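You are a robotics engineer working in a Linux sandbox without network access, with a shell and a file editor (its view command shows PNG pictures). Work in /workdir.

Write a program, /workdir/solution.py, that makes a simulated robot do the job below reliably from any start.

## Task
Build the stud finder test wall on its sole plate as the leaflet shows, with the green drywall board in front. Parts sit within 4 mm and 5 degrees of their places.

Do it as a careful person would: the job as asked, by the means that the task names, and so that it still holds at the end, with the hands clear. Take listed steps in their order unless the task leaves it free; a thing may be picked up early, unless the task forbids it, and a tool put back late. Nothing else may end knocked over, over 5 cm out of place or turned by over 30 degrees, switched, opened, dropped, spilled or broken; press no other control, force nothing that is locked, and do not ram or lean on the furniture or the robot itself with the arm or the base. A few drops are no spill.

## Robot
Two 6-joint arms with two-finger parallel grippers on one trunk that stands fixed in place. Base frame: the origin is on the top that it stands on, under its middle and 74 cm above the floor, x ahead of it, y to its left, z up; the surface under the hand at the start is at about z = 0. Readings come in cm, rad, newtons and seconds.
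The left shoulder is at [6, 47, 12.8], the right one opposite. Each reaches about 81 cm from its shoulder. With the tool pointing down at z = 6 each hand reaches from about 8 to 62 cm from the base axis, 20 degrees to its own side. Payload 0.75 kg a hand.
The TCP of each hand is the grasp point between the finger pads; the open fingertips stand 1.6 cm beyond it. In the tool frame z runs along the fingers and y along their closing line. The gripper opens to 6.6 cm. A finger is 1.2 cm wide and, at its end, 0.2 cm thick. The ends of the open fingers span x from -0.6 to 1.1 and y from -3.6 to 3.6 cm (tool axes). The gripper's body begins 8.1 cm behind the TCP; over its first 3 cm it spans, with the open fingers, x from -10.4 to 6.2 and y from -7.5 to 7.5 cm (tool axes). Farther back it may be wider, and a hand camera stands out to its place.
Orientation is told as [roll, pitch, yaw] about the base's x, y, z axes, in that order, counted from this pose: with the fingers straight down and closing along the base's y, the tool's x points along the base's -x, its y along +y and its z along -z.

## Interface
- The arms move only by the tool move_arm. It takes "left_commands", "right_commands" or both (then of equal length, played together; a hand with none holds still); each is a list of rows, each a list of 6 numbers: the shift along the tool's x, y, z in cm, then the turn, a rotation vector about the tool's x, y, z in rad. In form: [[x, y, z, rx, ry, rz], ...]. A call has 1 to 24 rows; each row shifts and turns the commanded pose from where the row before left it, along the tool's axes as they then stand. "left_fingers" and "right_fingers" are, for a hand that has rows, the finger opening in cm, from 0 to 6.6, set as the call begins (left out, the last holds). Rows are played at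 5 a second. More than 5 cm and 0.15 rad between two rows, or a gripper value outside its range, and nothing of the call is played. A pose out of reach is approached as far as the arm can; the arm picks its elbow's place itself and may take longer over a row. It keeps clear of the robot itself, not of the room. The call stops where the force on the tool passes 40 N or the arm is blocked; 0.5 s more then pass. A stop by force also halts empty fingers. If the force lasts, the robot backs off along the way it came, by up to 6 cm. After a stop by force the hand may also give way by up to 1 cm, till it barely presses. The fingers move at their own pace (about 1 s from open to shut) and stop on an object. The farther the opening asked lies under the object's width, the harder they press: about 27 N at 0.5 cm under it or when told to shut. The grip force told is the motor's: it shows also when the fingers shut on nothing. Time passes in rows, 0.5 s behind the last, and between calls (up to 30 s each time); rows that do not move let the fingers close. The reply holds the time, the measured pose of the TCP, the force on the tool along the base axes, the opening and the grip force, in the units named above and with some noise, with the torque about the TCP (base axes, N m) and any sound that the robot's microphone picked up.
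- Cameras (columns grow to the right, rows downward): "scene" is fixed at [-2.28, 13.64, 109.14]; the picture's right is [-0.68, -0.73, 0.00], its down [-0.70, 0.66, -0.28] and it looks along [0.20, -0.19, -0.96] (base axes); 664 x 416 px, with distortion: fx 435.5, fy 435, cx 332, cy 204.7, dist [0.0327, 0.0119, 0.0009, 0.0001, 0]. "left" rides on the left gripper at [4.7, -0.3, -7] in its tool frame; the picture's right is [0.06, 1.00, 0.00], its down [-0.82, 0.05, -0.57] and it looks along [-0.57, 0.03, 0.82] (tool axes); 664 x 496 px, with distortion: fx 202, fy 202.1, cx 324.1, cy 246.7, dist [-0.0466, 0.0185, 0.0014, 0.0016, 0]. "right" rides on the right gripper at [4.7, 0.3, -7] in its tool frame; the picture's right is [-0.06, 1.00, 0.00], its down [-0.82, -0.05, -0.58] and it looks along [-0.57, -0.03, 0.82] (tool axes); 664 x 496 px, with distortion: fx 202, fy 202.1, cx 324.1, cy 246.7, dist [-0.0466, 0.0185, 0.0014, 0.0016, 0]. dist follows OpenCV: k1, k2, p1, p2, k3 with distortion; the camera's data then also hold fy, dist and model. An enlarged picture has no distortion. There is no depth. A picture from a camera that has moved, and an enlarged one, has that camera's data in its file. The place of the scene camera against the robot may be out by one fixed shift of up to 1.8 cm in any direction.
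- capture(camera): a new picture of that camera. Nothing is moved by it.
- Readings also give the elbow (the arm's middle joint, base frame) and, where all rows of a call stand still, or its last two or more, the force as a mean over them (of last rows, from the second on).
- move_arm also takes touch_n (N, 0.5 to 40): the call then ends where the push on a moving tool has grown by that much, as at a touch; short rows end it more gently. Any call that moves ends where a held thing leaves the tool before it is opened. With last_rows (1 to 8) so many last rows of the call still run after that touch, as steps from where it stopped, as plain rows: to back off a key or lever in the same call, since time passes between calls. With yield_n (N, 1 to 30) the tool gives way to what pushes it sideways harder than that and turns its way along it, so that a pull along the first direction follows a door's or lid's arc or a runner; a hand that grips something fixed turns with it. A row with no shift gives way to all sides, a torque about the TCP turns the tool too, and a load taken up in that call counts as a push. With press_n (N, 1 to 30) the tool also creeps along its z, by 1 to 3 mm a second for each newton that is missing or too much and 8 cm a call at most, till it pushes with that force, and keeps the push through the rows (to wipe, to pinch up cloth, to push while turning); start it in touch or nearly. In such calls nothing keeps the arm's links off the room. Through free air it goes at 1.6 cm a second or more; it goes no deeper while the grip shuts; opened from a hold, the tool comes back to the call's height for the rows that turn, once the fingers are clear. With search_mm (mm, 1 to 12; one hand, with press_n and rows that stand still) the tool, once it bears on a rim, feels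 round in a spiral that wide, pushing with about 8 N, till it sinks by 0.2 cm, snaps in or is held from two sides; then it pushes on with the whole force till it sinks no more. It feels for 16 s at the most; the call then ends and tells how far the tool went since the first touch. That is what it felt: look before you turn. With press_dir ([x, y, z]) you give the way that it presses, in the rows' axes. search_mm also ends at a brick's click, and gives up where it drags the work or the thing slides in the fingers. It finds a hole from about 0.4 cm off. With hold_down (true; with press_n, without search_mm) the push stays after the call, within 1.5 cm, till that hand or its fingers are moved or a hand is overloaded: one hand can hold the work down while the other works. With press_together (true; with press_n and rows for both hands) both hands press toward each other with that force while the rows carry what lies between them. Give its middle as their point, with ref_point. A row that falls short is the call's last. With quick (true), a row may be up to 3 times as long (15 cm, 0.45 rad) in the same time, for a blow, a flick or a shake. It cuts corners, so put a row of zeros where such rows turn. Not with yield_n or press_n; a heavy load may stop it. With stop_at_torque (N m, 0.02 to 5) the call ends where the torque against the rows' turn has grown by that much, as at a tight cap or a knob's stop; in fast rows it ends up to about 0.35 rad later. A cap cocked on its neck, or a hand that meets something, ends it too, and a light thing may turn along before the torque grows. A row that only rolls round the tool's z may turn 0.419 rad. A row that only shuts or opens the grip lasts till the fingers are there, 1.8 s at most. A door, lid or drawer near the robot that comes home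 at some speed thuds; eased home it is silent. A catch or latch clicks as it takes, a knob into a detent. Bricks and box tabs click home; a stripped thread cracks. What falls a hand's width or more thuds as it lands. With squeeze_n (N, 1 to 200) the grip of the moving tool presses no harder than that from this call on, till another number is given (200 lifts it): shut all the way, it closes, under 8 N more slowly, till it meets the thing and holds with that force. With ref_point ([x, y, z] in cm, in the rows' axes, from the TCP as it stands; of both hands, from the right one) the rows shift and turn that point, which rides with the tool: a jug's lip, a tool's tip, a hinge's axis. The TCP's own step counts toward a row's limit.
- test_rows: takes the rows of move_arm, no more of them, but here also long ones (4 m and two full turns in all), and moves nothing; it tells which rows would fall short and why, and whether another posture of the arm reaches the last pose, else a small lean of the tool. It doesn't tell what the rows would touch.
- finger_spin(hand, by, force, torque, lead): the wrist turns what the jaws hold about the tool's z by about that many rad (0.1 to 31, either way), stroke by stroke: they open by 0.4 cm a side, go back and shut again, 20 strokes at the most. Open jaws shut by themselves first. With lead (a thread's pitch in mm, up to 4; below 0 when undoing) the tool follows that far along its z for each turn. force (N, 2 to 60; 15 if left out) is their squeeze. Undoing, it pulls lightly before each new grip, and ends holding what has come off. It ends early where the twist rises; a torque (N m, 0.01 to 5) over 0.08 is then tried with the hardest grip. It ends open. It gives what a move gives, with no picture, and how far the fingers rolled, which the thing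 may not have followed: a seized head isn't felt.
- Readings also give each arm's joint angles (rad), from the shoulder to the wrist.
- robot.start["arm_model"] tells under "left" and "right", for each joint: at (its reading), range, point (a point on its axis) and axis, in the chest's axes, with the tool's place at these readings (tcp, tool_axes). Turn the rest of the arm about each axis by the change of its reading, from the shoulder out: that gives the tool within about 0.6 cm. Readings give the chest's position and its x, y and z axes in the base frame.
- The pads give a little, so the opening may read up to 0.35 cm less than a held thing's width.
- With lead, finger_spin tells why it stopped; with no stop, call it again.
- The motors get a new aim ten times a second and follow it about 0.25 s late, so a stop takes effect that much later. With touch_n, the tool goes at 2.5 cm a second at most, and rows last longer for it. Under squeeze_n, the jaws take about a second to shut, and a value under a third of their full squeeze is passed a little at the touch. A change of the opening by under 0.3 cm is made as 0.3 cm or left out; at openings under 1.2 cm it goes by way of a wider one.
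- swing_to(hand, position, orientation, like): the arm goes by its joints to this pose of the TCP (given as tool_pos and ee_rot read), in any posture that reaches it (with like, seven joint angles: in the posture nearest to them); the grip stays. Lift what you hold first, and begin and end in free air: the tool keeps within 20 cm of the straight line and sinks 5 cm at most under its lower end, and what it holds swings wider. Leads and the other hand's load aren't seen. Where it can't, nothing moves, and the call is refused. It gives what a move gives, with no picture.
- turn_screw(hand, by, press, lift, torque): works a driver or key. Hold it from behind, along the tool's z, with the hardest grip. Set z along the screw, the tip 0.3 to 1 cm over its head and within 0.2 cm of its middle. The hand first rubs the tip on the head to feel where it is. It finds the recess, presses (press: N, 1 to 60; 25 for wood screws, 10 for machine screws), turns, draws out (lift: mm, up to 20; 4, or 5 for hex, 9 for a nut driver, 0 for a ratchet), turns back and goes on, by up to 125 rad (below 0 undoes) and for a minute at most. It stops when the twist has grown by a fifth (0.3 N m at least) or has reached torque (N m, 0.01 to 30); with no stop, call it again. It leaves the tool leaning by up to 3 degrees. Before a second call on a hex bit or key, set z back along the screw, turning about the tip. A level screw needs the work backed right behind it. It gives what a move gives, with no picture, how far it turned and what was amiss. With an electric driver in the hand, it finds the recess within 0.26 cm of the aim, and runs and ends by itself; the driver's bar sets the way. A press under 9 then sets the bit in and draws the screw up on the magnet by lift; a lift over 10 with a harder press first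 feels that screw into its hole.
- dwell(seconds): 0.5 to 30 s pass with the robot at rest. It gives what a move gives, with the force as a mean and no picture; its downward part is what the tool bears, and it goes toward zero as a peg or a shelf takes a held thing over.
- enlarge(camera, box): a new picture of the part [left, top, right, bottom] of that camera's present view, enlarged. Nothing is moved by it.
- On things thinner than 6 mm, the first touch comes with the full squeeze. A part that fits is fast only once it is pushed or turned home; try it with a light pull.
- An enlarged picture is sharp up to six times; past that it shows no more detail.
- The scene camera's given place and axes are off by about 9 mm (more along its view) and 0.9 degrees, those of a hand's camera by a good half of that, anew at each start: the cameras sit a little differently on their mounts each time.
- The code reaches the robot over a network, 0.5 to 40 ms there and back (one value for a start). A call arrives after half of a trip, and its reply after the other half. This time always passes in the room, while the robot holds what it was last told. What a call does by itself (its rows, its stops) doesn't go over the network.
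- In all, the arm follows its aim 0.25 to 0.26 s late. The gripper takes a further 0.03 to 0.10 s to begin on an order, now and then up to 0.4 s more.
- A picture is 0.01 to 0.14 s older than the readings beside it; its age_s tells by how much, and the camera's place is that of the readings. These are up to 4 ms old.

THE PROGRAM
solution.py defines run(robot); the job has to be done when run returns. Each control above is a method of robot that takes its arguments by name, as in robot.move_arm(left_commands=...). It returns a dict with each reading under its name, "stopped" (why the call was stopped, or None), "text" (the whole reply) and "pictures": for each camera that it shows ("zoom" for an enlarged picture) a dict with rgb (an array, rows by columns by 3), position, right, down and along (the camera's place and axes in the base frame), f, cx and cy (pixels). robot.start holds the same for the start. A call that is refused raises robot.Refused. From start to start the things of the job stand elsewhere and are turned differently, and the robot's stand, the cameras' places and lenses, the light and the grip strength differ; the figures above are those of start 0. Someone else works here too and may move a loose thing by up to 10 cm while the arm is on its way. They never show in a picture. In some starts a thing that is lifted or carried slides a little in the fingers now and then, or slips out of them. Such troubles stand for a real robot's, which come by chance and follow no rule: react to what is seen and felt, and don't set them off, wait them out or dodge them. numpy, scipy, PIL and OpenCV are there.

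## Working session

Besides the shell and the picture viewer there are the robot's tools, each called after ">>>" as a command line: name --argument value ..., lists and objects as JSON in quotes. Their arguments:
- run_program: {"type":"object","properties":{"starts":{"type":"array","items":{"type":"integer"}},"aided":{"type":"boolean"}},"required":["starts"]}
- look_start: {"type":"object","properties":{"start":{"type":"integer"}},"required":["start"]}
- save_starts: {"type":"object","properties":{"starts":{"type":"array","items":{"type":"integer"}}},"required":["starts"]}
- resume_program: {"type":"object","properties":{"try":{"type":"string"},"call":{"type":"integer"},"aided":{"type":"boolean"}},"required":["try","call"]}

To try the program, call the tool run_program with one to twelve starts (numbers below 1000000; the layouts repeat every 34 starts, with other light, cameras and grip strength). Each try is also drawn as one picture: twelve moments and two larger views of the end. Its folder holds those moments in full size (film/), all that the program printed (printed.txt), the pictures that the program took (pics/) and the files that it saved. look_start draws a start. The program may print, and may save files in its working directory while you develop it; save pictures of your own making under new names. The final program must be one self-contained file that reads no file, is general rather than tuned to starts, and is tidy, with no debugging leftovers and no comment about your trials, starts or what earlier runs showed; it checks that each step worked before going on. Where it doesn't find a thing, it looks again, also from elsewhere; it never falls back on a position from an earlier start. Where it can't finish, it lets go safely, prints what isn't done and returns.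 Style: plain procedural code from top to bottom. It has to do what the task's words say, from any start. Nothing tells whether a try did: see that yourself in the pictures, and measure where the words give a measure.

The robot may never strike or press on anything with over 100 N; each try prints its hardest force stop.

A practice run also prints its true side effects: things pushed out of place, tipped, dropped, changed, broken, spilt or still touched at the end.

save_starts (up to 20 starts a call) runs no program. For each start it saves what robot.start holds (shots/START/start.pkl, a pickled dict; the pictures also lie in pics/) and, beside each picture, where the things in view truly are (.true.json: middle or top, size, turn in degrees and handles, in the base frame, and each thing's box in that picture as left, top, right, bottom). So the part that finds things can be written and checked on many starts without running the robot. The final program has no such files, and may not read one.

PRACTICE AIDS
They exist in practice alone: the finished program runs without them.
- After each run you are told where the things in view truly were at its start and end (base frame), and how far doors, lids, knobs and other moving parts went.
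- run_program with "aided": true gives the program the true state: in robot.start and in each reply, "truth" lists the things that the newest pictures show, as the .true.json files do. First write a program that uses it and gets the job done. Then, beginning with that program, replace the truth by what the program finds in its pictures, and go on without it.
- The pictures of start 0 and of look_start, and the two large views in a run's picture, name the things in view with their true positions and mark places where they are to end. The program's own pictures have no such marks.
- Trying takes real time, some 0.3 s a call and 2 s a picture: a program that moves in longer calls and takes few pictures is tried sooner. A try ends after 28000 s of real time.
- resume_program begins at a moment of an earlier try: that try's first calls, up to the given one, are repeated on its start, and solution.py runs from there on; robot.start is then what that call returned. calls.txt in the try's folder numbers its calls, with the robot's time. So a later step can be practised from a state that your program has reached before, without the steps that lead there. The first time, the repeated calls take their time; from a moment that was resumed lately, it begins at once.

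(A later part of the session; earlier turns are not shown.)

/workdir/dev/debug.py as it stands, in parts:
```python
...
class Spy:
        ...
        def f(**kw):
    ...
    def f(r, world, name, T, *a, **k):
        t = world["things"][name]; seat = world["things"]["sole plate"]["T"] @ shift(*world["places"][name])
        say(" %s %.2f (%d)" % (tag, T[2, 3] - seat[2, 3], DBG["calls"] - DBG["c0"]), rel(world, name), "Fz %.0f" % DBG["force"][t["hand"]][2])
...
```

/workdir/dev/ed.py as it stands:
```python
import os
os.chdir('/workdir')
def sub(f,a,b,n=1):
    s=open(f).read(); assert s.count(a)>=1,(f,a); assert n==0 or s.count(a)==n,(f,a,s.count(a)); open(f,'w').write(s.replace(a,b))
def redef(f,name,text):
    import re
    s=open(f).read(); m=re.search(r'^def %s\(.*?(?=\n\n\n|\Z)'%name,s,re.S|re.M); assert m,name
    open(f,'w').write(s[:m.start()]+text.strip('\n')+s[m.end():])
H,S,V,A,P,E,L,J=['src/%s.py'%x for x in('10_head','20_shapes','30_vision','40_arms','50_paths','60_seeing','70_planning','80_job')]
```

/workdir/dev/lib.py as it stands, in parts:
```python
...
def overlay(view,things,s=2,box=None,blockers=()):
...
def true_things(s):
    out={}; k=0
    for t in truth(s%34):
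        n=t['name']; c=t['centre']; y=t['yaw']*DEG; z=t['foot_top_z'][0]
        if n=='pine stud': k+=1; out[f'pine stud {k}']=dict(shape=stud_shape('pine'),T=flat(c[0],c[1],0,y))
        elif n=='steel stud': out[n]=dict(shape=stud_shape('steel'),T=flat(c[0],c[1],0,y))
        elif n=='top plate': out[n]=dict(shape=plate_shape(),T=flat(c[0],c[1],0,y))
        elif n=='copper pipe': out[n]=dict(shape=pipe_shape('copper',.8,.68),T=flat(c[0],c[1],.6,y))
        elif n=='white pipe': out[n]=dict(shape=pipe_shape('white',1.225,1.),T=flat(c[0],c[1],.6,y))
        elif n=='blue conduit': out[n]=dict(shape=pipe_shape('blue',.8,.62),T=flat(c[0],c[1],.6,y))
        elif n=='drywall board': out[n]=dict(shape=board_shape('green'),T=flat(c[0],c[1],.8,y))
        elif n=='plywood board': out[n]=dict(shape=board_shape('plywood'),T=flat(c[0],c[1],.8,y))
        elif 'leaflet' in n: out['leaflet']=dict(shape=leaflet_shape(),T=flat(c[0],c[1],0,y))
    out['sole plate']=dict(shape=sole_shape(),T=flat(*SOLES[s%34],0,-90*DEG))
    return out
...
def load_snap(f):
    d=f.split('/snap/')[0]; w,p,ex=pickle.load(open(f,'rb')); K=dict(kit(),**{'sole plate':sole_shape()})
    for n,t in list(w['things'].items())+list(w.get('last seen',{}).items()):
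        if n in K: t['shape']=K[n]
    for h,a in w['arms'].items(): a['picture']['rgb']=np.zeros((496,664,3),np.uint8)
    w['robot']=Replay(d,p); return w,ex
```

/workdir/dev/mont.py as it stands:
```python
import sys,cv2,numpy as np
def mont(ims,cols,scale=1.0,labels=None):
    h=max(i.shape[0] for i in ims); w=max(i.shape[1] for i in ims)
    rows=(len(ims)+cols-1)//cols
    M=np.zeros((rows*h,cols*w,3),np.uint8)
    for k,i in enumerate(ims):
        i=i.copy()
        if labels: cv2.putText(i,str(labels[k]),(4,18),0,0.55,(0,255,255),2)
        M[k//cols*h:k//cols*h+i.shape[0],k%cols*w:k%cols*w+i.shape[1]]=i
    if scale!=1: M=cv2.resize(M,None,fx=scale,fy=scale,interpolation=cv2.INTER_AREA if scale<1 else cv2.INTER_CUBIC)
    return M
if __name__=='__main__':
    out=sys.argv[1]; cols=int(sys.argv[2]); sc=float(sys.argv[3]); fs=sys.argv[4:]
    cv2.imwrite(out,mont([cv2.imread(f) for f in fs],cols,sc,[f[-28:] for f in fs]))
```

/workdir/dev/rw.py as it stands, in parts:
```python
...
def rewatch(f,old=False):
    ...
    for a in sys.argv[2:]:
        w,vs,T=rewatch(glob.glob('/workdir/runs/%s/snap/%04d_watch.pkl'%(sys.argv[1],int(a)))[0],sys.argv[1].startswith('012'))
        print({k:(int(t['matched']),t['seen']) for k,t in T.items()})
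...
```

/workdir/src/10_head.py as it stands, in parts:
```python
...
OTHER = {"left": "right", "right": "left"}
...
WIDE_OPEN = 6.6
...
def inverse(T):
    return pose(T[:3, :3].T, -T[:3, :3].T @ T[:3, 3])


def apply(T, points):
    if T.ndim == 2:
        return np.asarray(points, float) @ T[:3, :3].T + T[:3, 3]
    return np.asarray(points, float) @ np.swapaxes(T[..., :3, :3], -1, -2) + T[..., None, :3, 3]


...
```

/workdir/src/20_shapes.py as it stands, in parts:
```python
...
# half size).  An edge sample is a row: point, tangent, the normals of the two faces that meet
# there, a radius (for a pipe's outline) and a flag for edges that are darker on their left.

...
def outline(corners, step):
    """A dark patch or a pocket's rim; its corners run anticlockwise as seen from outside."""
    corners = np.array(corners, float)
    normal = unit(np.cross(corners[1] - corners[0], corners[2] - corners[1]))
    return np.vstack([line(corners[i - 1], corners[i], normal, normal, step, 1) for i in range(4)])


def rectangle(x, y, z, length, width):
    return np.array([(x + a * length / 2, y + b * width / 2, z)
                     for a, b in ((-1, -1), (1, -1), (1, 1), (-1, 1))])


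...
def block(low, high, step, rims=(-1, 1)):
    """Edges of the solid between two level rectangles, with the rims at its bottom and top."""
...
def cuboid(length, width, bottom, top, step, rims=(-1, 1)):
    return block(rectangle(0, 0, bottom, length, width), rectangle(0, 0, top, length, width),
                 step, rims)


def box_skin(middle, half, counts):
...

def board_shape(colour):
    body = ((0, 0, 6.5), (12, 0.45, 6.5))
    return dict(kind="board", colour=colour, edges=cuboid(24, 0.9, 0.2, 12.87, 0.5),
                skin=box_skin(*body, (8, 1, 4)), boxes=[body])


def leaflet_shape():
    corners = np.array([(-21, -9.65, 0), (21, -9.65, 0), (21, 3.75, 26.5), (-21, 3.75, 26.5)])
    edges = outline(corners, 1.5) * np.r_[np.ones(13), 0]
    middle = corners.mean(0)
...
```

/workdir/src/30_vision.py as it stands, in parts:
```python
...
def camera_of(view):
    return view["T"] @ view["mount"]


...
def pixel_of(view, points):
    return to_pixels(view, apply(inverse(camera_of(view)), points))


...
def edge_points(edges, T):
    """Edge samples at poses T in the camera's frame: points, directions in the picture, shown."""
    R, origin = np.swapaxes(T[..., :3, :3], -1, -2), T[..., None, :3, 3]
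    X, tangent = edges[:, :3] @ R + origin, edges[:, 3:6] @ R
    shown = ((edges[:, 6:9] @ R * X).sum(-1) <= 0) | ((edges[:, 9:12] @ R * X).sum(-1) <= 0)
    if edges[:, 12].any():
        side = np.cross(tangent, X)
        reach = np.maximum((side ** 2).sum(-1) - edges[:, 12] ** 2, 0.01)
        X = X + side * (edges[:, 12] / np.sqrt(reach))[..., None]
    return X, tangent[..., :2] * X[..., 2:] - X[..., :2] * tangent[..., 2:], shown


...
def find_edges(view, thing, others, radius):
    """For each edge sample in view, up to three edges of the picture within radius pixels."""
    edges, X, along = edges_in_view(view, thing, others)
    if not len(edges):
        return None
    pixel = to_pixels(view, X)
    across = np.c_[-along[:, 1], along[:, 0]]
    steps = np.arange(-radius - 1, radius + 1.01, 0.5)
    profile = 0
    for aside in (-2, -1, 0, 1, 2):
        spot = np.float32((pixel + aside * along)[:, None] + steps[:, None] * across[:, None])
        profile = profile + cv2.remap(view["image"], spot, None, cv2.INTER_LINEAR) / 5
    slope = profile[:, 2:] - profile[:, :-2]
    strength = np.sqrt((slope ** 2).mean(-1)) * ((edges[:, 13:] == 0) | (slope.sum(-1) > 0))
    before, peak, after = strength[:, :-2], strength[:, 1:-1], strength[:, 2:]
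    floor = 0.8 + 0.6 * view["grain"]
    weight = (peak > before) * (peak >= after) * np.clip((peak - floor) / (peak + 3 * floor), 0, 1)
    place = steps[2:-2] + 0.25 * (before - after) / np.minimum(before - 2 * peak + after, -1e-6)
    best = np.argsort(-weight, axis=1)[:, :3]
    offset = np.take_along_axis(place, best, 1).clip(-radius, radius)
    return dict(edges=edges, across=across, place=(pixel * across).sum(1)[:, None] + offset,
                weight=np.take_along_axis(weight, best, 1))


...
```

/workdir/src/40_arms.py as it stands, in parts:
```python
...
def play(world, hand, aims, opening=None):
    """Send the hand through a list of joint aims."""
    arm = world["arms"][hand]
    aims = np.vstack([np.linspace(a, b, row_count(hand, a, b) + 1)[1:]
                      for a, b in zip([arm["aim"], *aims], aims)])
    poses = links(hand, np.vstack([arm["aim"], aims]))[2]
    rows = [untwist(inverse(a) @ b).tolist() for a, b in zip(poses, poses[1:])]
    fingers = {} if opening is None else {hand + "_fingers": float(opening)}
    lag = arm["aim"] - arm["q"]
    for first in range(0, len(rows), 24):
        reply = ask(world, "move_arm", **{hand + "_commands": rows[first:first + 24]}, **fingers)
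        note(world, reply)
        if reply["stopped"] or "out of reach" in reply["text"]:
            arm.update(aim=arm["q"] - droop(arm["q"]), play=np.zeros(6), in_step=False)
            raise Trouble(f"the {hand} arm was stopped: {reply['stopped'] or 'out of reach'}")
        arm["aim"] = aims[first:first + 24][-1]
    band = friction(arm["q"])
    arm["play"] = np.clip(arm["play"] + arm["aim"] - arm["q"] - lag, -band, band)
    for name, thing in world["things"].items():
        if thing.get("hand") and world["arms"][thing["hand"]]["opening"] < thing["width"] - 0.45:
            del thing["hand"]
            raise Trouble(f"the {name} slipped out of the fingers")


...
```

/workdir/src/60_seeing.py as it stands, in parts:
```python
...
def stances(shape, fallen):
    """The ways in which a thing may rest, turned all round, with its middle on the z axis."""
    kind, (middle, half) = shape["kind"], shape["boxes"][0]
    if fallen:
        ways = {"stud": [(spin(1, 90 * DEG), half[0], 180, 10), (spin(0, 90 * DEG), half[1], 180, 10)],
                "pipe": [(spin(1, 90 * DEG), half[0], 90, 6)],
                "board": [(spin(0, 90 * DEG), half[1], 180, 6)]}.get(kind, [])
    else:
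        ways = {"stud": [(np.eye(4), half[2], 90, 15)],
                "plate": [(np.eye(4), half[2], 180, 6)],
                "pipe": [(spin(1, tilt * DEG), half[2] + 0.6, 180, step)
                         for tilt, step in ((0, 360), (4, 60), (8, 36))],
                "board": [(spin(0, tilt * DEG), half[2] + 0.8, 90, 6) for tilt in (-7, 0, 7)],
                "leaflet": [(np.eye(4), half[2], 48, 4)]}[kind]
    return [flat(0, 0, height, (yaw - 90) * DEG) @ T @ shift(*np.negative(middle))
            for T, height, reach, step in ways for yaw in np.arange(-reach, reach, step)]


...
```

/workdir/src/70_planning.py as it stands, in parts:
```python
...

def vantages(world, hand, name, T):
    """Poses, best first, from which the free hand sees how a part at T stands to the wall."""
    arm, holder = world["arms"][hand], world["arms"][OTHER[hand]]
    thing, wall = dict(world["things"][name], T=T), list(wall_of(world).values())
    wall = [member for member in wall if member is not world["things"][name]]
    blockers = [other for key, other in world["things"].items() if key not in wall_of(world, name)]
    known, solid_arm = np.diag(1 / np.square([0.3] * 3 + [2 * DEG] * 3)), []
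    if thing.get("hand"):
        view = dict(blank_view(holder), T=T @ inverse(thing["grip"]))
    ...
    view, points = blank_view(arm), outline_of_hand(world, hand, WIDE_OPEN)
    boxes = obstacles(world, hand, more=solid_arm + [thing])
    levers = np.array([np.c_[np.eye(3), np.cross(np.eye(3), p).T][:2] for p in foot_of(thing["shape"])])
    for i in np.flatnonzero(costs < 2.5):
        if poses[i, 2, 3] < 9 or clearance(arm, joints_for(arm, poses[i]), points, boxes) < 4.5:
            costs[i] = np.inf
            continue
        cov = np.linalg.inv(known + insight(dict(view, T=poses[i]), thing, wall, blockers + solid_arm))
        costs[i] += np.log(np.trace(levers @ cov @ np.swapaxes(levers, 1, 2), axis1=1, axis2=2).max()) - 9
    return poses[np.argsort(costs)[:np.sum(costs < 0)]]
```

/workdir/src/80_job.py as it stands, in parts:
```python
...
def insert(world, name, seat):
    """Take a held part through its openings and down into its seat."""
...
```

View /tmp/m1.png

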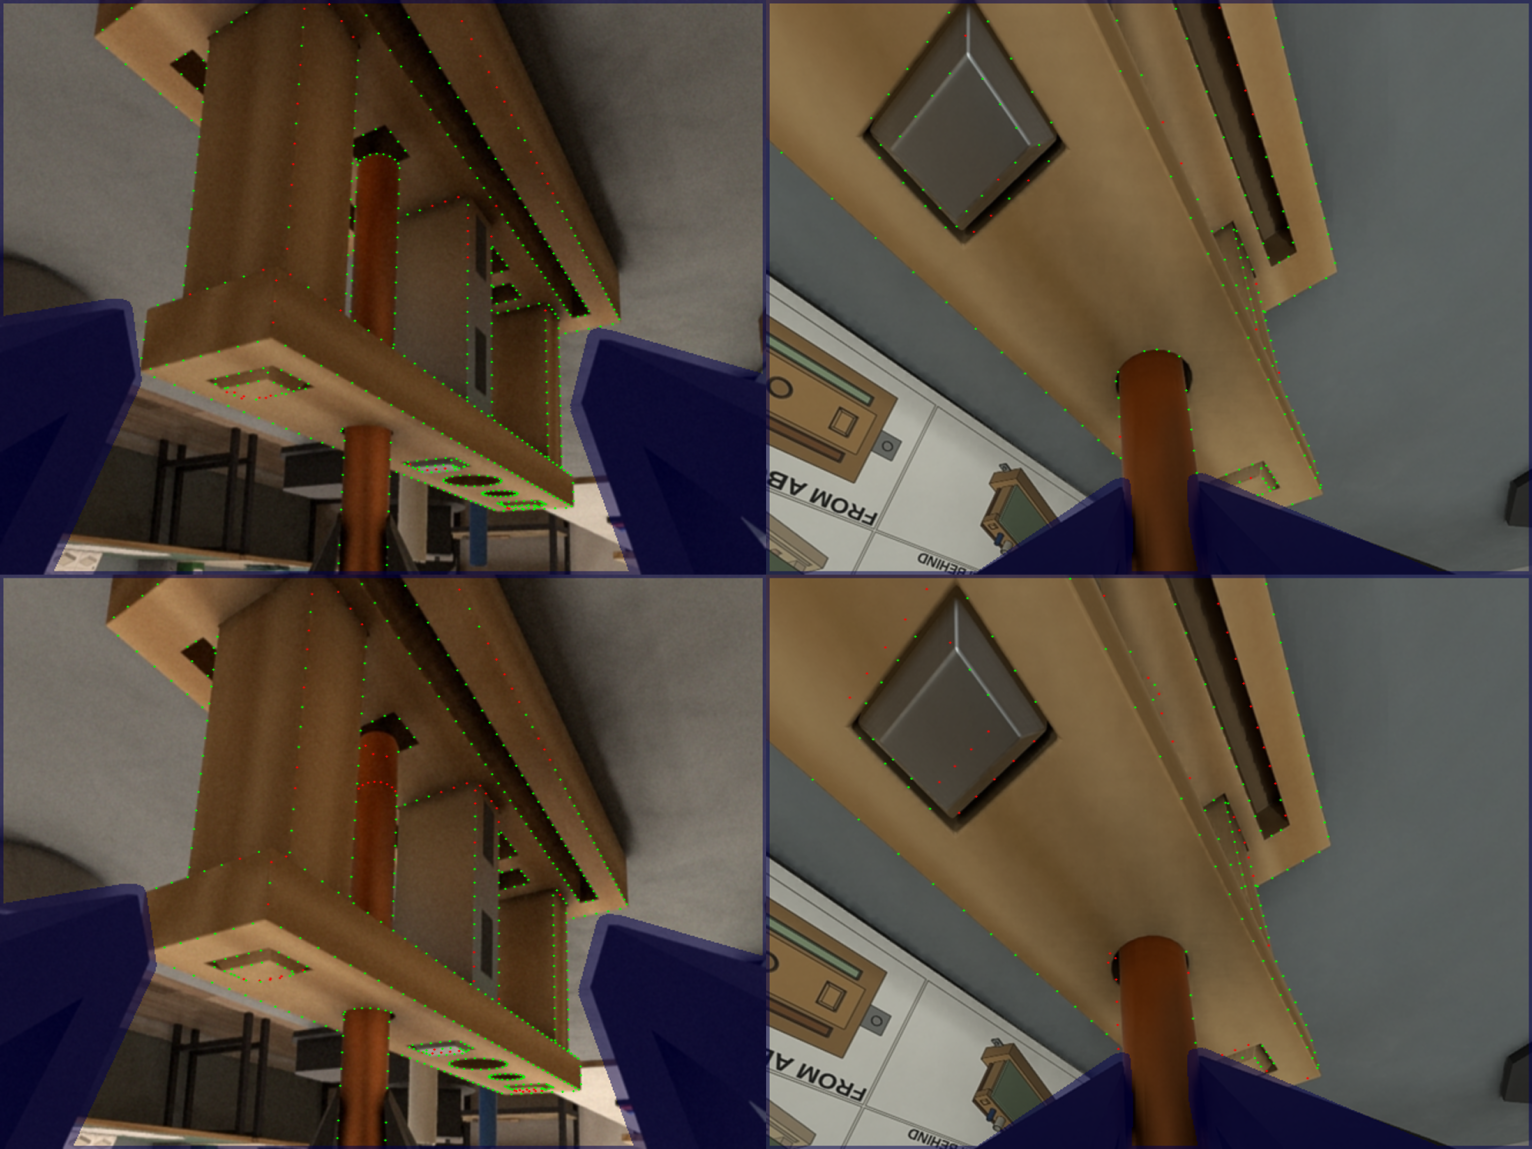

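```bash
cd /workdir/dev && cat > va.py <<'X'
import lib
from lib import *
src=open('/workdir/src/70_planning.py').read(); src=src[src.index('def vantages'):]
src=src.replace("        costs[i] +=","        OUT.append((i,costs[i],np.sqrt(np.diag((levers@cov@np.swapaxes(levers,1,2))[0])),apply(inverse(world['things']['sole plate']['T'])@poses[i],arm['mount'][:3,3])-world['places'][name]))\n        costs[i] +=").replace("    return poses[np.argsort","    COST[:]=costs\n    return poses[np.argsort")
lib.OUT=OUT=[]; lib.COST=COST=[]; exec(src,lib.__dict__)
d,c=sys.argv[1].split(':'); w,ex=load_snap('/workdir/runs/%s/snap/%04d_watch.pkl'%(d,int(c))); n=ex[0][0]; t=w['things'][n]
lib.vantages(w,OTHER[t['hand']],n,t['T']); OUT.sort(key=lambda o:COST[o[0]]); seen=[]
for o in OUT:
    az=round(np.degrees(np.arctan2(o[3][1],o[3][0])))
    if az not in seen: seen.append(az); print(az,'%.2f %.2f'%(COST[o[0]],o[1]),o[2]*10,o[3])
X
python va.py 017_start0:284; cd ..; for r in "11 454 562" "12 586 706"; do set -- $r; awk -F'[][ ]' -v a=$2 -v b=$3 '$2>=a && $2<=b' runs/017_start$1/log.txt | sed 's/| true \[\([^]]*\)\] est-true/| \1 e-t/' | cut -c1-190 > /tmp/l$1.txt; done; head -32 /tmp/l11.txt; echo ...; tail -14 /tmp/l11.txt
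```

```text
145 -13.64 0.11 [0.39 0.84] [-17.03  12.    18.92]
-135 -13.50 0.22 [0.8  0.49] [-18.73 -18.65  22.83]
-119 -13.47 0.28 [0.77 0.52] [-12.82 -23.08  22.83]
-151 -13.21 0.13 [0.95 0.64] [-20.26 -11.13  14.3 ]
161 -12.64 0.12 [0.87 1.26] [-19.63   6.86  18.92]
-167 -12.25 0.11 [1.1  1.51] [-22.59  -5.11  14.3 ]
177 -12.08 0.10 [1.14 1.7 ] [-23.17   1.31  14.3 ]
[454 p136] SEATED blue conduit foot [-0.04  0.04  0.04] lean [ 0.58 -0.38] |  30.9 -20.5   9.1 e-t [ 1.16 -0.17  0.03] tilt 0
[454 p136] CHOOSE plywood board right lean 0 pad [ 0.   0.  12.2] to [ 35.15 -13.18   1.2 ] True t=1212
[456 p137]  sight moved [-0.06 -0.05  0.11] m 78/79 |  44.3 -39.5   7.3 e-t [ 1.5  -0.    0.01] tilt 0
[458 p138]  sight moved [-0.06  0.06  0.02] m 78/84 |  44.3 -39.5   7.3 e-t [ 1.46 -0.01  0.01] tilt 0
[462 p139]  sight moved [-0.16  0.04  0.03] m 70/79 |  44.3 -39.5   7.3 e-t [1.45 0.09 0.01] tilt 0
[464 p140]  sight moved [-0.2  -0.03 -0.01] m 55/76 |  44.3 -39.5   7.3 e-t [1.43 0.19 0.01] tilt 0
[469 p140] PICK opening 0.90
[472 p141]  watch*1 foot [ 0.69  2.06 13.49] lean [-0.12  0.05] yaw 0.1 m 58/60 sole 58/71 dgrip [ 0.    0.   -0.38] [ 0.   0.3 -0.2] |  36.3 -13.9  21.  e-t [0.93 0.08 0.19] tilt 0
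[475 p141]  post left eye-work [-24.31 -11.14  22.77]
[477 p143]  watch*2 foot [0.04 2.06 4.89] lean [ 0.5  -0.36] yaw 0.0 m 144/172 sole 222/234 dgrip [ 0.23  0.   -0.02] [ 0.2 -0.3  0.1] |  36.2 -13.1  12.4 e-t [ 0.97 -0.15  0.19] tilt 1
[479 p143]  steer 3.10 (2) foot [-0.01 -0.13  3.05] lean [-0.28  0.21] yaw -0.1 Fz -2
[481 p145]  watch 2 foot [-0.06 -0.23  2.97] lean [0.33 0.71] yaw -0.2 m 133/155 sole 187/191 dgrip [-0.02  0.01  0.08] [-0.5 -0.6  0.1] |  34.1 -13.   10.5 e-t [ 0.9  -0.16  0.17] tilt 0
[485 p145]  steer 2.50 (3) foot [-0.02  0.03  2.52] lean [ 0.4  -0.52] yaw 0.1 Fz -1
[487 p147]  watch 2 foot [-0.08 -0.05  2.52] lean [ 0.79 -0.18] yaw 0.1 m 134/153 sole 165/165 dgrip [-0.03  0.01  0.03] [-0.4 -0.3  0. ] |  34.2 -13.1  10.1 e-t [ 0.88 -0.09  0.12] tilt 1
[491 p147]  steer 2.50 (3) foot [-0.09  0.06  2.41] lean [ 0.81 -0.21] yaw -0.1 Fz -2
[492 p147]  dip 1.35 (1) foot [-0.06  0.08  2.14] lean [0.52 0.07] yaw 0.0 Fz 5
[493 p147]  dip 2.55 (1) foot [-0.09 -0.05  2.15] lean [0.52 0.24] yaw 0.1 Fz -4
[494 p147]  dip 2.55 (1) foot [-0.15 -0.05  2.19] lean [0.63 0.24] yaw 0.1 Fz -4
[495 p147]  dip 2.55 (1) foot [-0.1   0.03  2.51] lean [ 0.69 -0.1 ] yaw 0.0 Fz -4
[497 p149]  watch 2 foot [-0.13  0.01  2.53] lean [1.17 0.04] yaw 0.1 m 134/155 sole 164/168 dgrip [-0.    0.01 -0.  ] [-0.2 -0.4  0.1] |  34.3 -13.1  10.1 e-t [ 0.87 -0.09  0.13] tilt 1
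[503 p149]  steer 2.50 (5) foot [-0.13 -0.03  2.52] lean [ 0.49 -0.28] yaw 0.0 Fz -5
[504 p149]  dip 1.33 (1) foot [-0.15  0.2   2.14] lean [ 0.31 -0.12] yaw 0.2 Fz 8
[505 p149]  dip 2.55 (1) foot [-0.25  0.31  2.14] lean [ 0.48 -0.29] yaw 0.2 Fz 1
[506 p149]  dip 2.55 (1) foot [-0.31  0.34  2.31] lean [ 0.71 -0.41] yaw 0.2 Fz -1
[508 p151]  watch 2 foot [-0.32  0.26  2.32] lean [ 1.25 -0.09] yaw 0.0 m 134/158 sole 188/190 dgrip [ 0. -0.  0.] [-0.4 -0.5  0.1] |  34.5 -12.9   9.9 e-t [ 0.9  -0.1   0.12] tilt 1
[511 p151]  steer 2.50 (2) foot [-0.17  0.03  2.57] lean [ 0.68 -0.42] yaw 0.1 Fz -1
[513 p153]  watch 2 foot [-0.16  0.03  2.59] lean [ 0.9  -0.43] yaw 0.1 m 132/154 sole 164/164 dgrip [-0.01  0.   -0.01] [-0.  -0.3 -0.1] |  34.3 -13.1  10.1 e-t [ 0.83 -0.02  0.19] tilt 1
[517 p153]  steer 2.50 (3) foot [-0.11  0.08  2.63] lean [ 0.55 -0.37] yaw 0.0 Fz -4
[518 p153]  dip 1.31 (1) foot [-0.22  0.16  2.15] lean [ 0.27 -0.19] yaw -0.0 Fz 7
[519 p153]  dip 2.55 (1) foot [-0.27  0.15  2.14] lean [ 0.39 -0.19] yaw -0.0 Fz -0
[520 p153]  dip 2.55 (1) foot [-0.31  0.09  2.27] lean [ 0.4  -0.25] yaw -0.2 Fz -2
[522 p155]  watch 2 foot [-0.41  0.09  2.29] lean [ 1.05 -0.24] yaw -0.0 m 134/155 sole 176/185 dgrip [-0.01  0.   -0.01] [-0.1 -0.5 -0.1] |  34.4 -12.8   9.8 e-t [ 0.81 -0.09  0.18] tilt 1
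...
[537 p157]  dip 2.55 (1) foot [-0.15  0.33  2.36] lean [ 0.37 -0.32] yaw -0.1 Fz -0
[539 p159]  watch 2 foot [-0.24  0.29  2.37] lean [ 1.19 -0.25] yaw 0.0 m 133/158 sole 186/189 dgrip [-0.    0.   -0.02] [-0.1 -0.7 -0.1] |  34.6 -13.    9.9 e-t [ 0.81 -0.07  0.17] tilt 1
[543 p159]  steer 2.50 (3) foot [-0.    0.05  2.49] lean [ 0.68 -0.57] yaw 0.2 Fz -1
[544 p159]  dip 1.25 (1) foot [ 0.3  -0.29  1.35] lean [-0.87  0.61] yaw 0.4 Fz 1
[546 p161]  watch 2 foot [ 0.93 -0.39  1.2 ] lean [-4.13  0.91] yaw 0.2 m 116/145 sole 190/191 dgrip [-0.11  0.01  0.18] [-0.3  3.3  0.2] |  34.1 -13.6   8.9 e-t [ 0.77 -0.05 -0.02] tilt 4
[546 p161] ENTERED plywood board 2.0 dips 18 pics 20
[547 p161]  steer 1.37 (1) foot [-0.09 -0.19  1.38] lean [-0.45  0.04] yaw 0.3 Fz 1
[552 p163]  watch*2 foot [0.01 0.05 0.32] lean [-1.4  -0.36] yaw 0.2 m 102/156 sole 205/221  |  34.2 -13.8   8.7 e-t [ 0.96  0.77 -0.68] tilt 5
[554 p163]  post right eye-work [21.36  2.47 25.81]
[556 p165]  watch*2 foot [ 0.36 -0.27 -0.18] lean [0.1  0.73] yaw 0.7 m 116/196 sole 242/280  |  34.2 -13.8   8.7 e-t [ 0.76  0.25 -1.18] tilt 5
[559 p165] CHOOSE plywood board right lean 0 pad [ 0.   0.  12.2] to [ 35.15 -13.18   1.2 ] True t=1404
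[561 p166] TROUBLE in sight the plywood board is no longer where it was
[561 p166] TROUBLE in pick the plywood board is no longer where it was
[561 p166] TROUBLE in play move_arm was refused: 6.61 is not a number from 0 to 6.6
```

```bash
cd /workdir/dev && python rw.py 017_start11 485 537; python - <<'X'
import cv2
im=cv2.imread('/tmp/m1.png'); print(im.shape)
X
cat /tmp/l12.txt | grep -v -E "sight|steer|post" | cut -c1-180
```

```text
   trial 134 153 752.5 [-0.08 -0.05  2.52] [ 0.79 -0.18]
0.4s
{'sole plate': (165, 165), 'top plate': (206, 231), 'plywood board': (134, 153), 'pine stud 1': (59, 59), 'pine stud 2': (30, 32), 'copper pipe': (49, 58), 'blue conduit': (38, 46), 'white pipe': (67, 96), 'steel stud': (54, 61)}
   trial 133 158 762.5 [-0.24  0.29  2.37] [ 1.19 -0.25]
0.4s
{'sole plate': (186, 189), 'top plate': (198, 222), 'plywood board': (133, 158), 'pine stud 1': (59, 59), 'pine stud 2': (33, 37), 'copper pipe': (49, 58), 'blue conduit': (38, 45), 'white pipe': (67, 96), 'steel stud': (55, 65)}
(1149, 1532, 3)
[586 p146] SEATED blue conduit foot [-0.01  0.01  0.  ] lean [-0.34  0.56] | 31.1  9.7  9.1 e-t [-0.1   0.22 -0.  ] tilt 0
[586 p146] CHOOSE plywood board right lean 44 pad [ 3.   0.  12.2] to [33.87 17.37  1.2 ] True t=1399
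[604 p150] PICK opening 0.88
[607 p151]  watch*1 foot [0.46 2.31 4.91] lean [ 0.28 -0.28] yaw -0.7 m 8/13 sole 32/35 dgrip [-0.03  0.02 -0.02] [-0.1 -0.4 -0.1] | 36.4 16.2 12.4 e-t [-0.23  0.75  0.21] tilt 0
[613 p153]  watch*2 foot [0.27 1.75 3.87] lean [-0.72  0.44] yaw 0.3 m 119/158 sole 81/101 dgrip [ 0.01 -0.04 -0.26] [-0.2  0.1 -0.2] | 35.9 16.7 11.2 e-t [-0.23  0.54  0.37] tilt 
[617 p155]  watch 2 foot [-0.07  0.04  3.1 ] lean [ 0.16 -0.25] yaw -0.4 m 138/165 sole 105/109 dgrip [ 0.04 -0.01  0.06] [ 0.3 -0.2 -0.2] | 34.1 16.9 10.5 e-t [-0.22  0.52  0.3 ] 
[626 p157]  watch 2 foot [-0.09 -0.11  2.53] lean [ 0.64 -0.14] yaw -0.0 m 140/164 sole 101/106 dgrip [ 0.01  0.   -0.01] [ 0.   0.  -0.1] | 34.  16.9  9.9 e-t [-0.26  0.48  0.33] 
[629 p157]  dip 1.35 (1) foot [-0.11  0.05  1.57] lean [0.17 0.1 ] yaw -0.1 Fz -1
[631 p159]  watch 2 foot [-0.01  0.    1.63] lean [-0.07  0.13] yaw -0.2 m 89/110 sole 76/110 dgrip [-0.04  0.01 -0.05] [-0.1  0.3  0. ] | 34.2 16.9  9.  e-t [-0.31  0.48  0.33] ti
[631 p159] ENTERED plywood board 2.0 dips 1 pics 8
[636 p161]  watch*2 foot [-0.1   0.07  0.34] lean [ 0.28 -0.29] yaw -0.1 m 162/182 sole 88/93  | 34.2 17.   7.7 e-t [-0.29  0.43  0.34] tilt 0
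[640 p163]  watch*2 foot [-0.01 -0.01  0.33] lean [ 0.02 -0.12] yaw -0.0 m 209/232 sole 169/230  | 34.2 17.   7.7 e-t [-0.35  0.37  0.33] tilt 0
[645 p163] CHOOSE plywood board left lean 0 pad [ 0.   0.  12.2] to [33.87 17.37  1.2 ] True t=1529
[662 p167] PICK opening 0.88
[664 p168]  watch*1 foot [ 0.36  1.71 17.57] lean [-0.81  0.06] yaw -0.1 m 59/64 sole 2/9 dgrip [-0.01 -0.01  0.09] [ 0.  -0.6 -0.2] | 36.1 17.  24.9 e-t [-0.51  0.15  0.37] tilt 1
[669 p170]  watch*2 foot [-0.42  2.03  4.78] lean [ 0.33 -0.47] yaw -0.4 m 150/171 sole 194/207 dgrip [ 0.24  0.   -0.14] [-0.4  0.1  0. ] | 36.2 17.4 12.  e-t [-0.37  0.42  0.48] 
[673 p172]  watch 2 foot [ 0.26 -0.05  2.65] lean [-0.05 -0.56] yaw -0.1 m 128/153 sole 186/186 dgrip [ 0.02 -0.01  0.46] [-0.4  0.1 -0.1] | 34.1 16.7 10.4 e-t [-0.33  0.41 -0.05] 
[678 p172]  dip 1.35 (1) foot [-0.19 -0.07  1.47] lean [0.69 0.3 ] yaw -0.1 Fz -1
[680 p174]  watch 2 foot [-0.04 -0.13  1.45] lean [0.35 0.08] yaw 0.1 m 118/134 sole 186/187 dgrip [0.02 0.01 0.03] [-0.3 -0.3 -0.2] | 34.1 17.   9.2 e-t [-0.34  0.37 -0.05] tilt 0
[680 p174] ENTERED plywood board 2.0 dips 1 pics 6
[686 p176]  watch*2 foot [-0.08  0.1   0.24] lean [ 0.2  -0.29] yaw 0.1 m 135/148 sole 195/195  | 34.2 17.   7.7 e-t [-0.26  0.43  0.24] tilt 0
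[689 p176] SEATED plywood board foot [-0.08  0.1   0.24] lean [ 0.2  -0.29] yaw 0.1 | 34.2 17.   7.7 e-t [-0.26  0.43  0.24] tilt 0
[689 p176] CHOOSE drywall board right lean 36 pad [ 3.   0.  12.2] to [27.48 17.16  1.2 ] True t=1629
[704 p180] STOPPED move_arm stopped in row 6 (right hand): the held thing left the tool; the commanded pose is now the measured one
[704 p180] TROUBLE in play the right arm was stopped: stopped in row 6 (right hand): the held thing left the tool; the commanded pose is now the measured one
[704 p180] TROUBLE in pick the right arm was stopped: stopped in row 6 (right hand): the held thing left the tool; the commanded pose is now the measured one
[704 p180] PUT BACK drywall board
[705 p180] TROUBLE in play the drywall board slipped out of the fingers
```

View /tmp/m1.png

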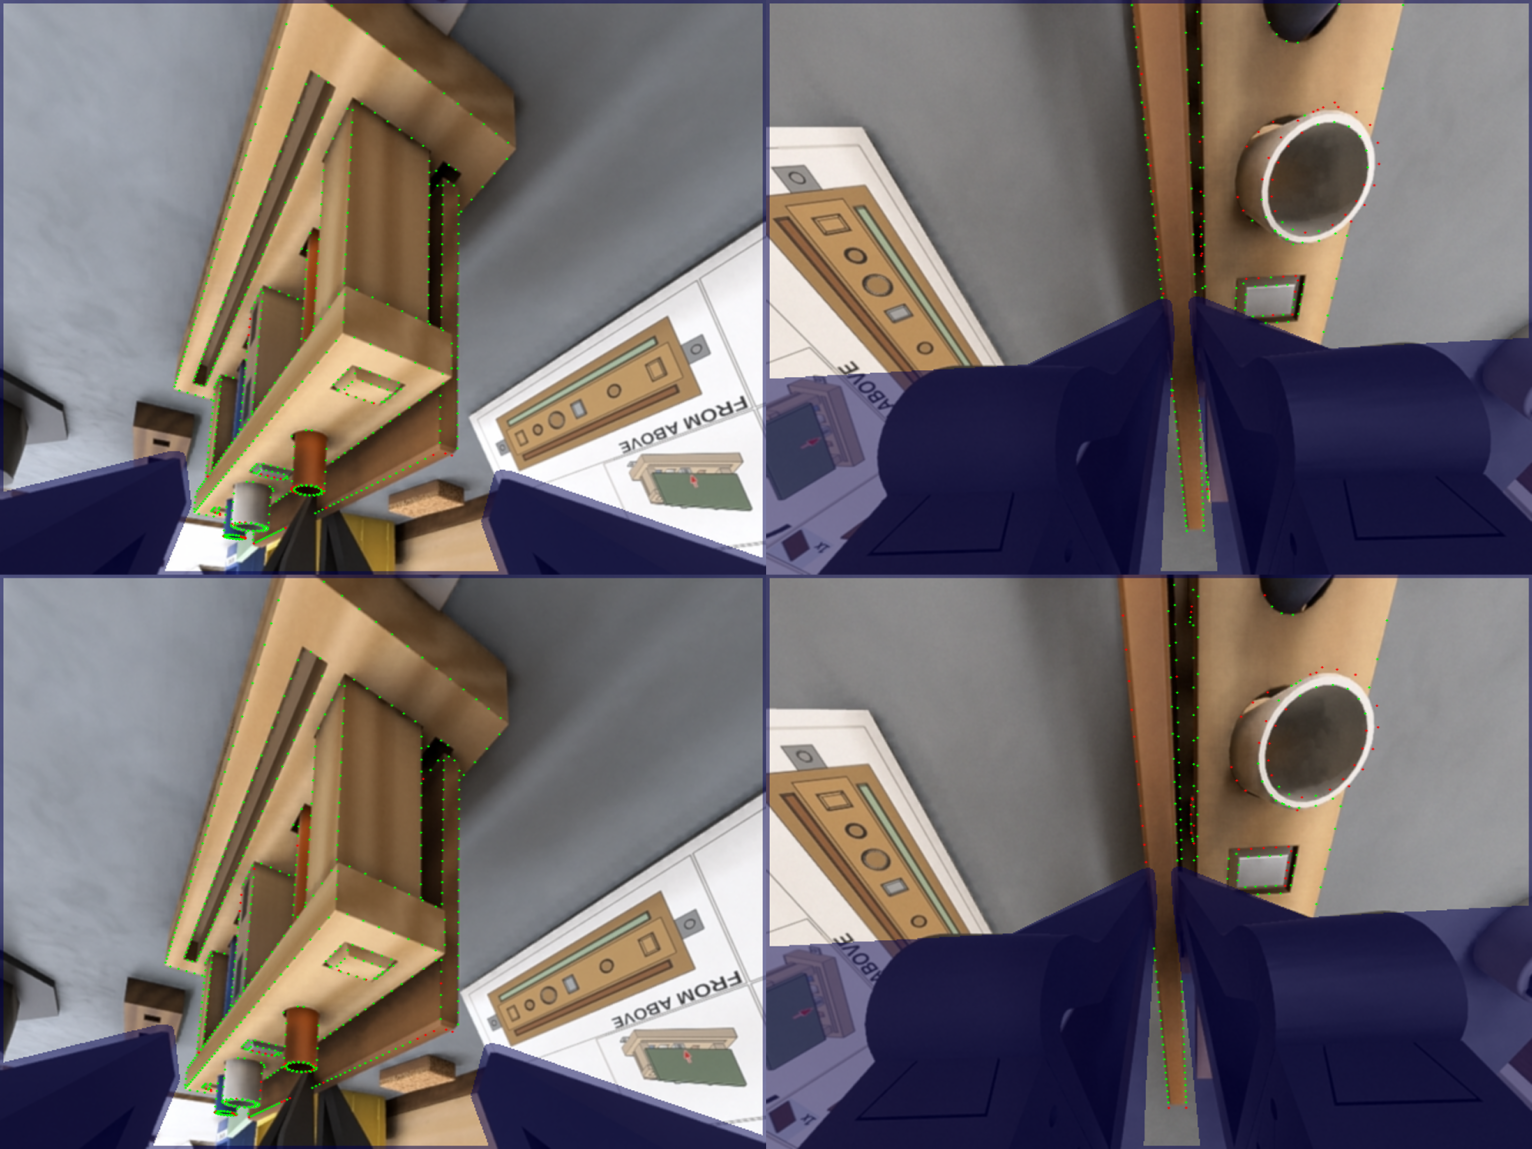

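```bash
cd /workdir/dev && cat > c1.py <<'X'
from rw import *
ims=[]
for d,c,k in (('017_start11',485,0),('017_start12',684,0),('017_start12',638,1),('017_start3',0,0)):
    fs=sorted(glob.glob('/workdir/runs/%s/snap/*_watch.pkl'%d)); f=min(fs,key=lambda f:abs(int(f.split('/')[-1][:4])-c)) if c else fs[-3]
    w,vs,T=rewatch(f); n=[n for n in T if not T[n].get('seated') and n!='sole plate'][0]
    if not c: k=int(T[n]['hand']=='left')
    v=vs[k]; cam=camera_of(v)[:3,3]; e=apply(inverse(T[n]['T']),cam); print(n,e)
    for z in (12.8,0.3):
        p=pixel_of(v,apply(T[n]['T'],(np.sign(e[0])*11.5,0,z))); p=np.clip(p,(40,40),(624,456)); ims.append(overlay(v,[T[n]],5,(p[0]-38,p[1]-38,p[0]+38,p[1]+38),[t for m,t in T.items() if m!=n]))
cv2.imwrite('/tmp/m1.png',mont([cv2.resize(i,(380,380)) for i in ims[0::2]+ims[1::2]],4,1))
X
python c1.py | grep -v -E "trial|s$"
```

```text
plywood board [-24.38 -11.08  19.87]
plywood board [-3.87  0.14 26.74]
plywood board [26.2   2.99 19.38]
drywall board [-22.18 -17.16  32.03]
```

View /tmp/m1.png

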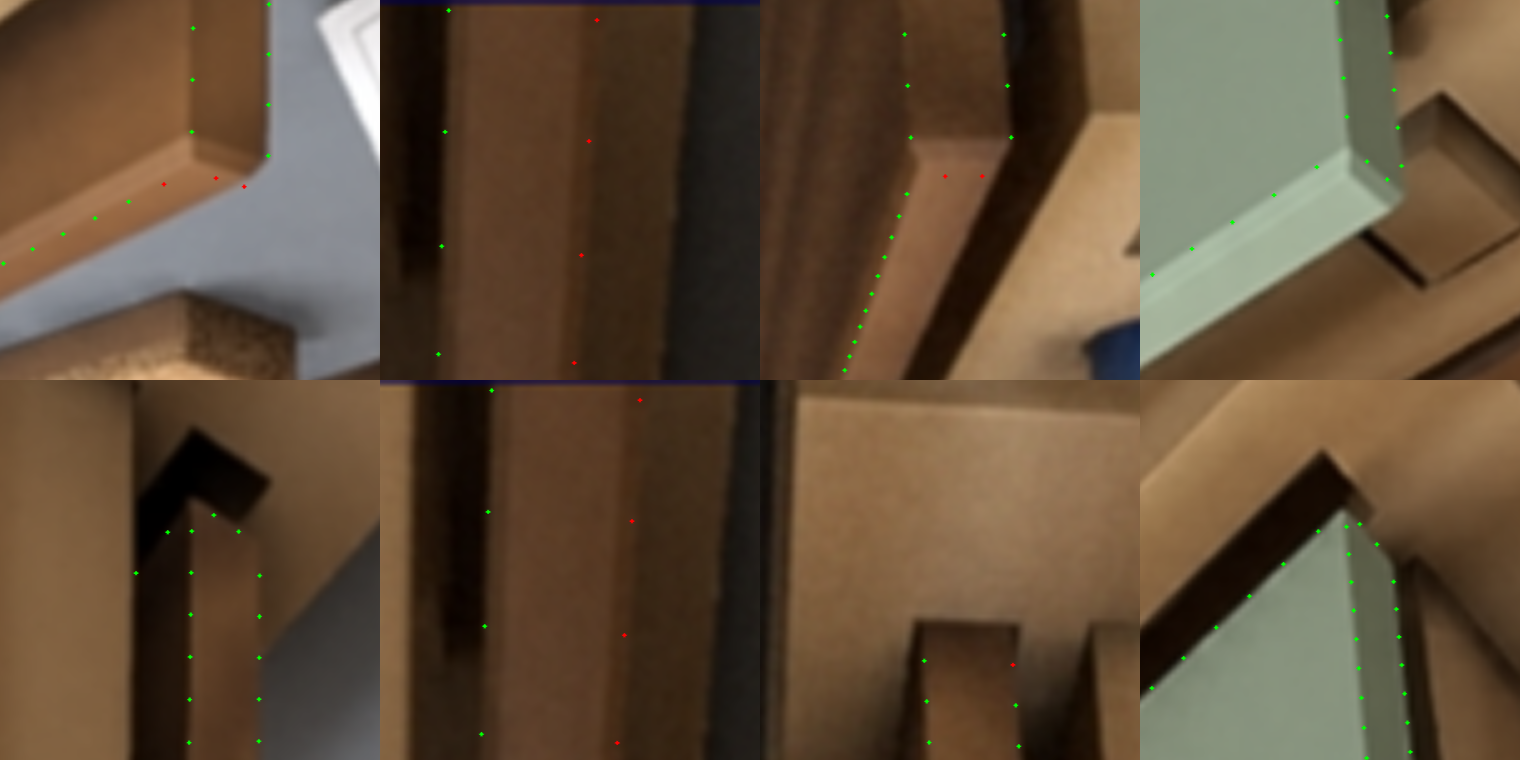

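```bash
cd /workdir && python - <<'X'
import sys; sys.path.insert(0,'dev')
from ed import *
redef(S,'board_shape','''
def board_shape(colour):
    body = ((0, 0, 6.5), (12, 0.45, 6.3))
    bevel = block(rectangle(0, 0, 12.8, 24, 0.9), rectangle(0, 0, 13, 23.77, 0.67), 0.5, [1])
    bevel[:, 13] = -1
    edges = [cuboid(24, 0.9, 0.2, 12.8, 0.5), bevel[bevel[:, 2] > 12.99]]
    return dict(kind="board", colour=colour, edges=np.vstack(edges),
                skin=box_skin(*body, (8, 1, 4)), boxes=[body])
''')
sub(S,'''# there, a radius (for a pipe's outline) and a flag for edges that are darker on their left.''','''# there, a radius (for a pipe's outline) and a flag: 1 if it is darker on its left, and -1 if it
# only shows as an outline.''')
sub(V,'''    shown = ((edges[:, 6:9] @ R * X).sum(-1) <= 0) | ((edges[:, 9:12] @ R * X).sum(-1) <= 0)
''','''    first, second = ((edges[:, i:i + 3] @ R * X).sum(-1) <= 0 for i in (6, 9))
    shown = np.where(edges[:, 13] < 0, first ^ second, first | second)
''')
sub(V,'(edges[:, 13:] == 0)','(edges[:, 13:] <= 0)')
sub(E,'half[2] + 0.8, 90, 6)','middle[2] + 0.8, 90, 6)')
sub(A,'float(opening)}','float(min(opening, WIDE_OPEN))}')
X
cat dev/x_self.py; head -c 900 runs/015_start7/printed.txt; cd dev; python - <<'X'
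from lib import *
s=board_shape('green'); e=s['edges']; print(len(e)); print(e[(abs(e[:,0]-e[e[:,0]>0.01,0].min())<.01)&(e[:,2]>12)])
X
```

```text
def run(robot):
    import pickle
    world = dict(robot=robot, arms={h: new_arm(h) for h in HANDS}, things={})
    note(world, robot.start); log=[]; rng=np.random.default_rng(0)
    for h,arm in world['arms'].items():
        swing(world, h, arm["q"] + (0, -0.22, 0.06, 0, 0.06, 0)); park(world, h)
    hand='left'; arm=world['arms'][hand]
    travel(world, hand, station(hand,22,28,30,5))
    A=links(hand,arm['aim'])[2]
    while len(log)<600:
        az=rng.uniform(-100,50)*DEG; T=from_bearings(hand,(az,rng.uniform(11,22),rng.choice([rng.uniform(1,14),rng.uniform(1,34)]),rng.uniform(-165,165)*DEG,rng.choice([0,0,rng.uniform(-15,25)])*DEG,0))
        q=solve(hand,T)
        if not ((q>LOWEST-.1)&(q<HIGHEST+.1)).all(): continue
        u=bearings(hand,T); u[1]+=8; u[2]=min(u[2],24); B=from_bearings(hand,u); u[3]/=2; C=from_bearings(hand,u)
        r=robot.test_rows(left_commands=[untwist(inverse(a)@b).tolist() for a,b in ((A,C),(C,B),(B,T))]); log.append((T,q,r['text'],sorted(r)))
    pickle.dump(log,open('self.pkl','wb')); print(log[0][3])
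['left hand would fall short', 'pictures', 'stopped', 'text', 'truth']
400
[[ 0.25 -0.45 12.8   1.    0.    0.    0.    0.    1.    0.   -1.    0.    0.    0.  ]
 [ 0.25  0.45 12.8  -1.    0.    0.    0.    0.    1.    0.    1.   -0.    0.    0.  ]
 [ 0.25 -0.34 13.    1.    0.    0.    0.    0.    1.    0.   -0.87  0.5   0.   -1.  ]
 [ 0.25  0.34 13.   -1.    0.    0.    0.    0.    1.    0.    0.87  0.5   0.   -1.  ]]
```

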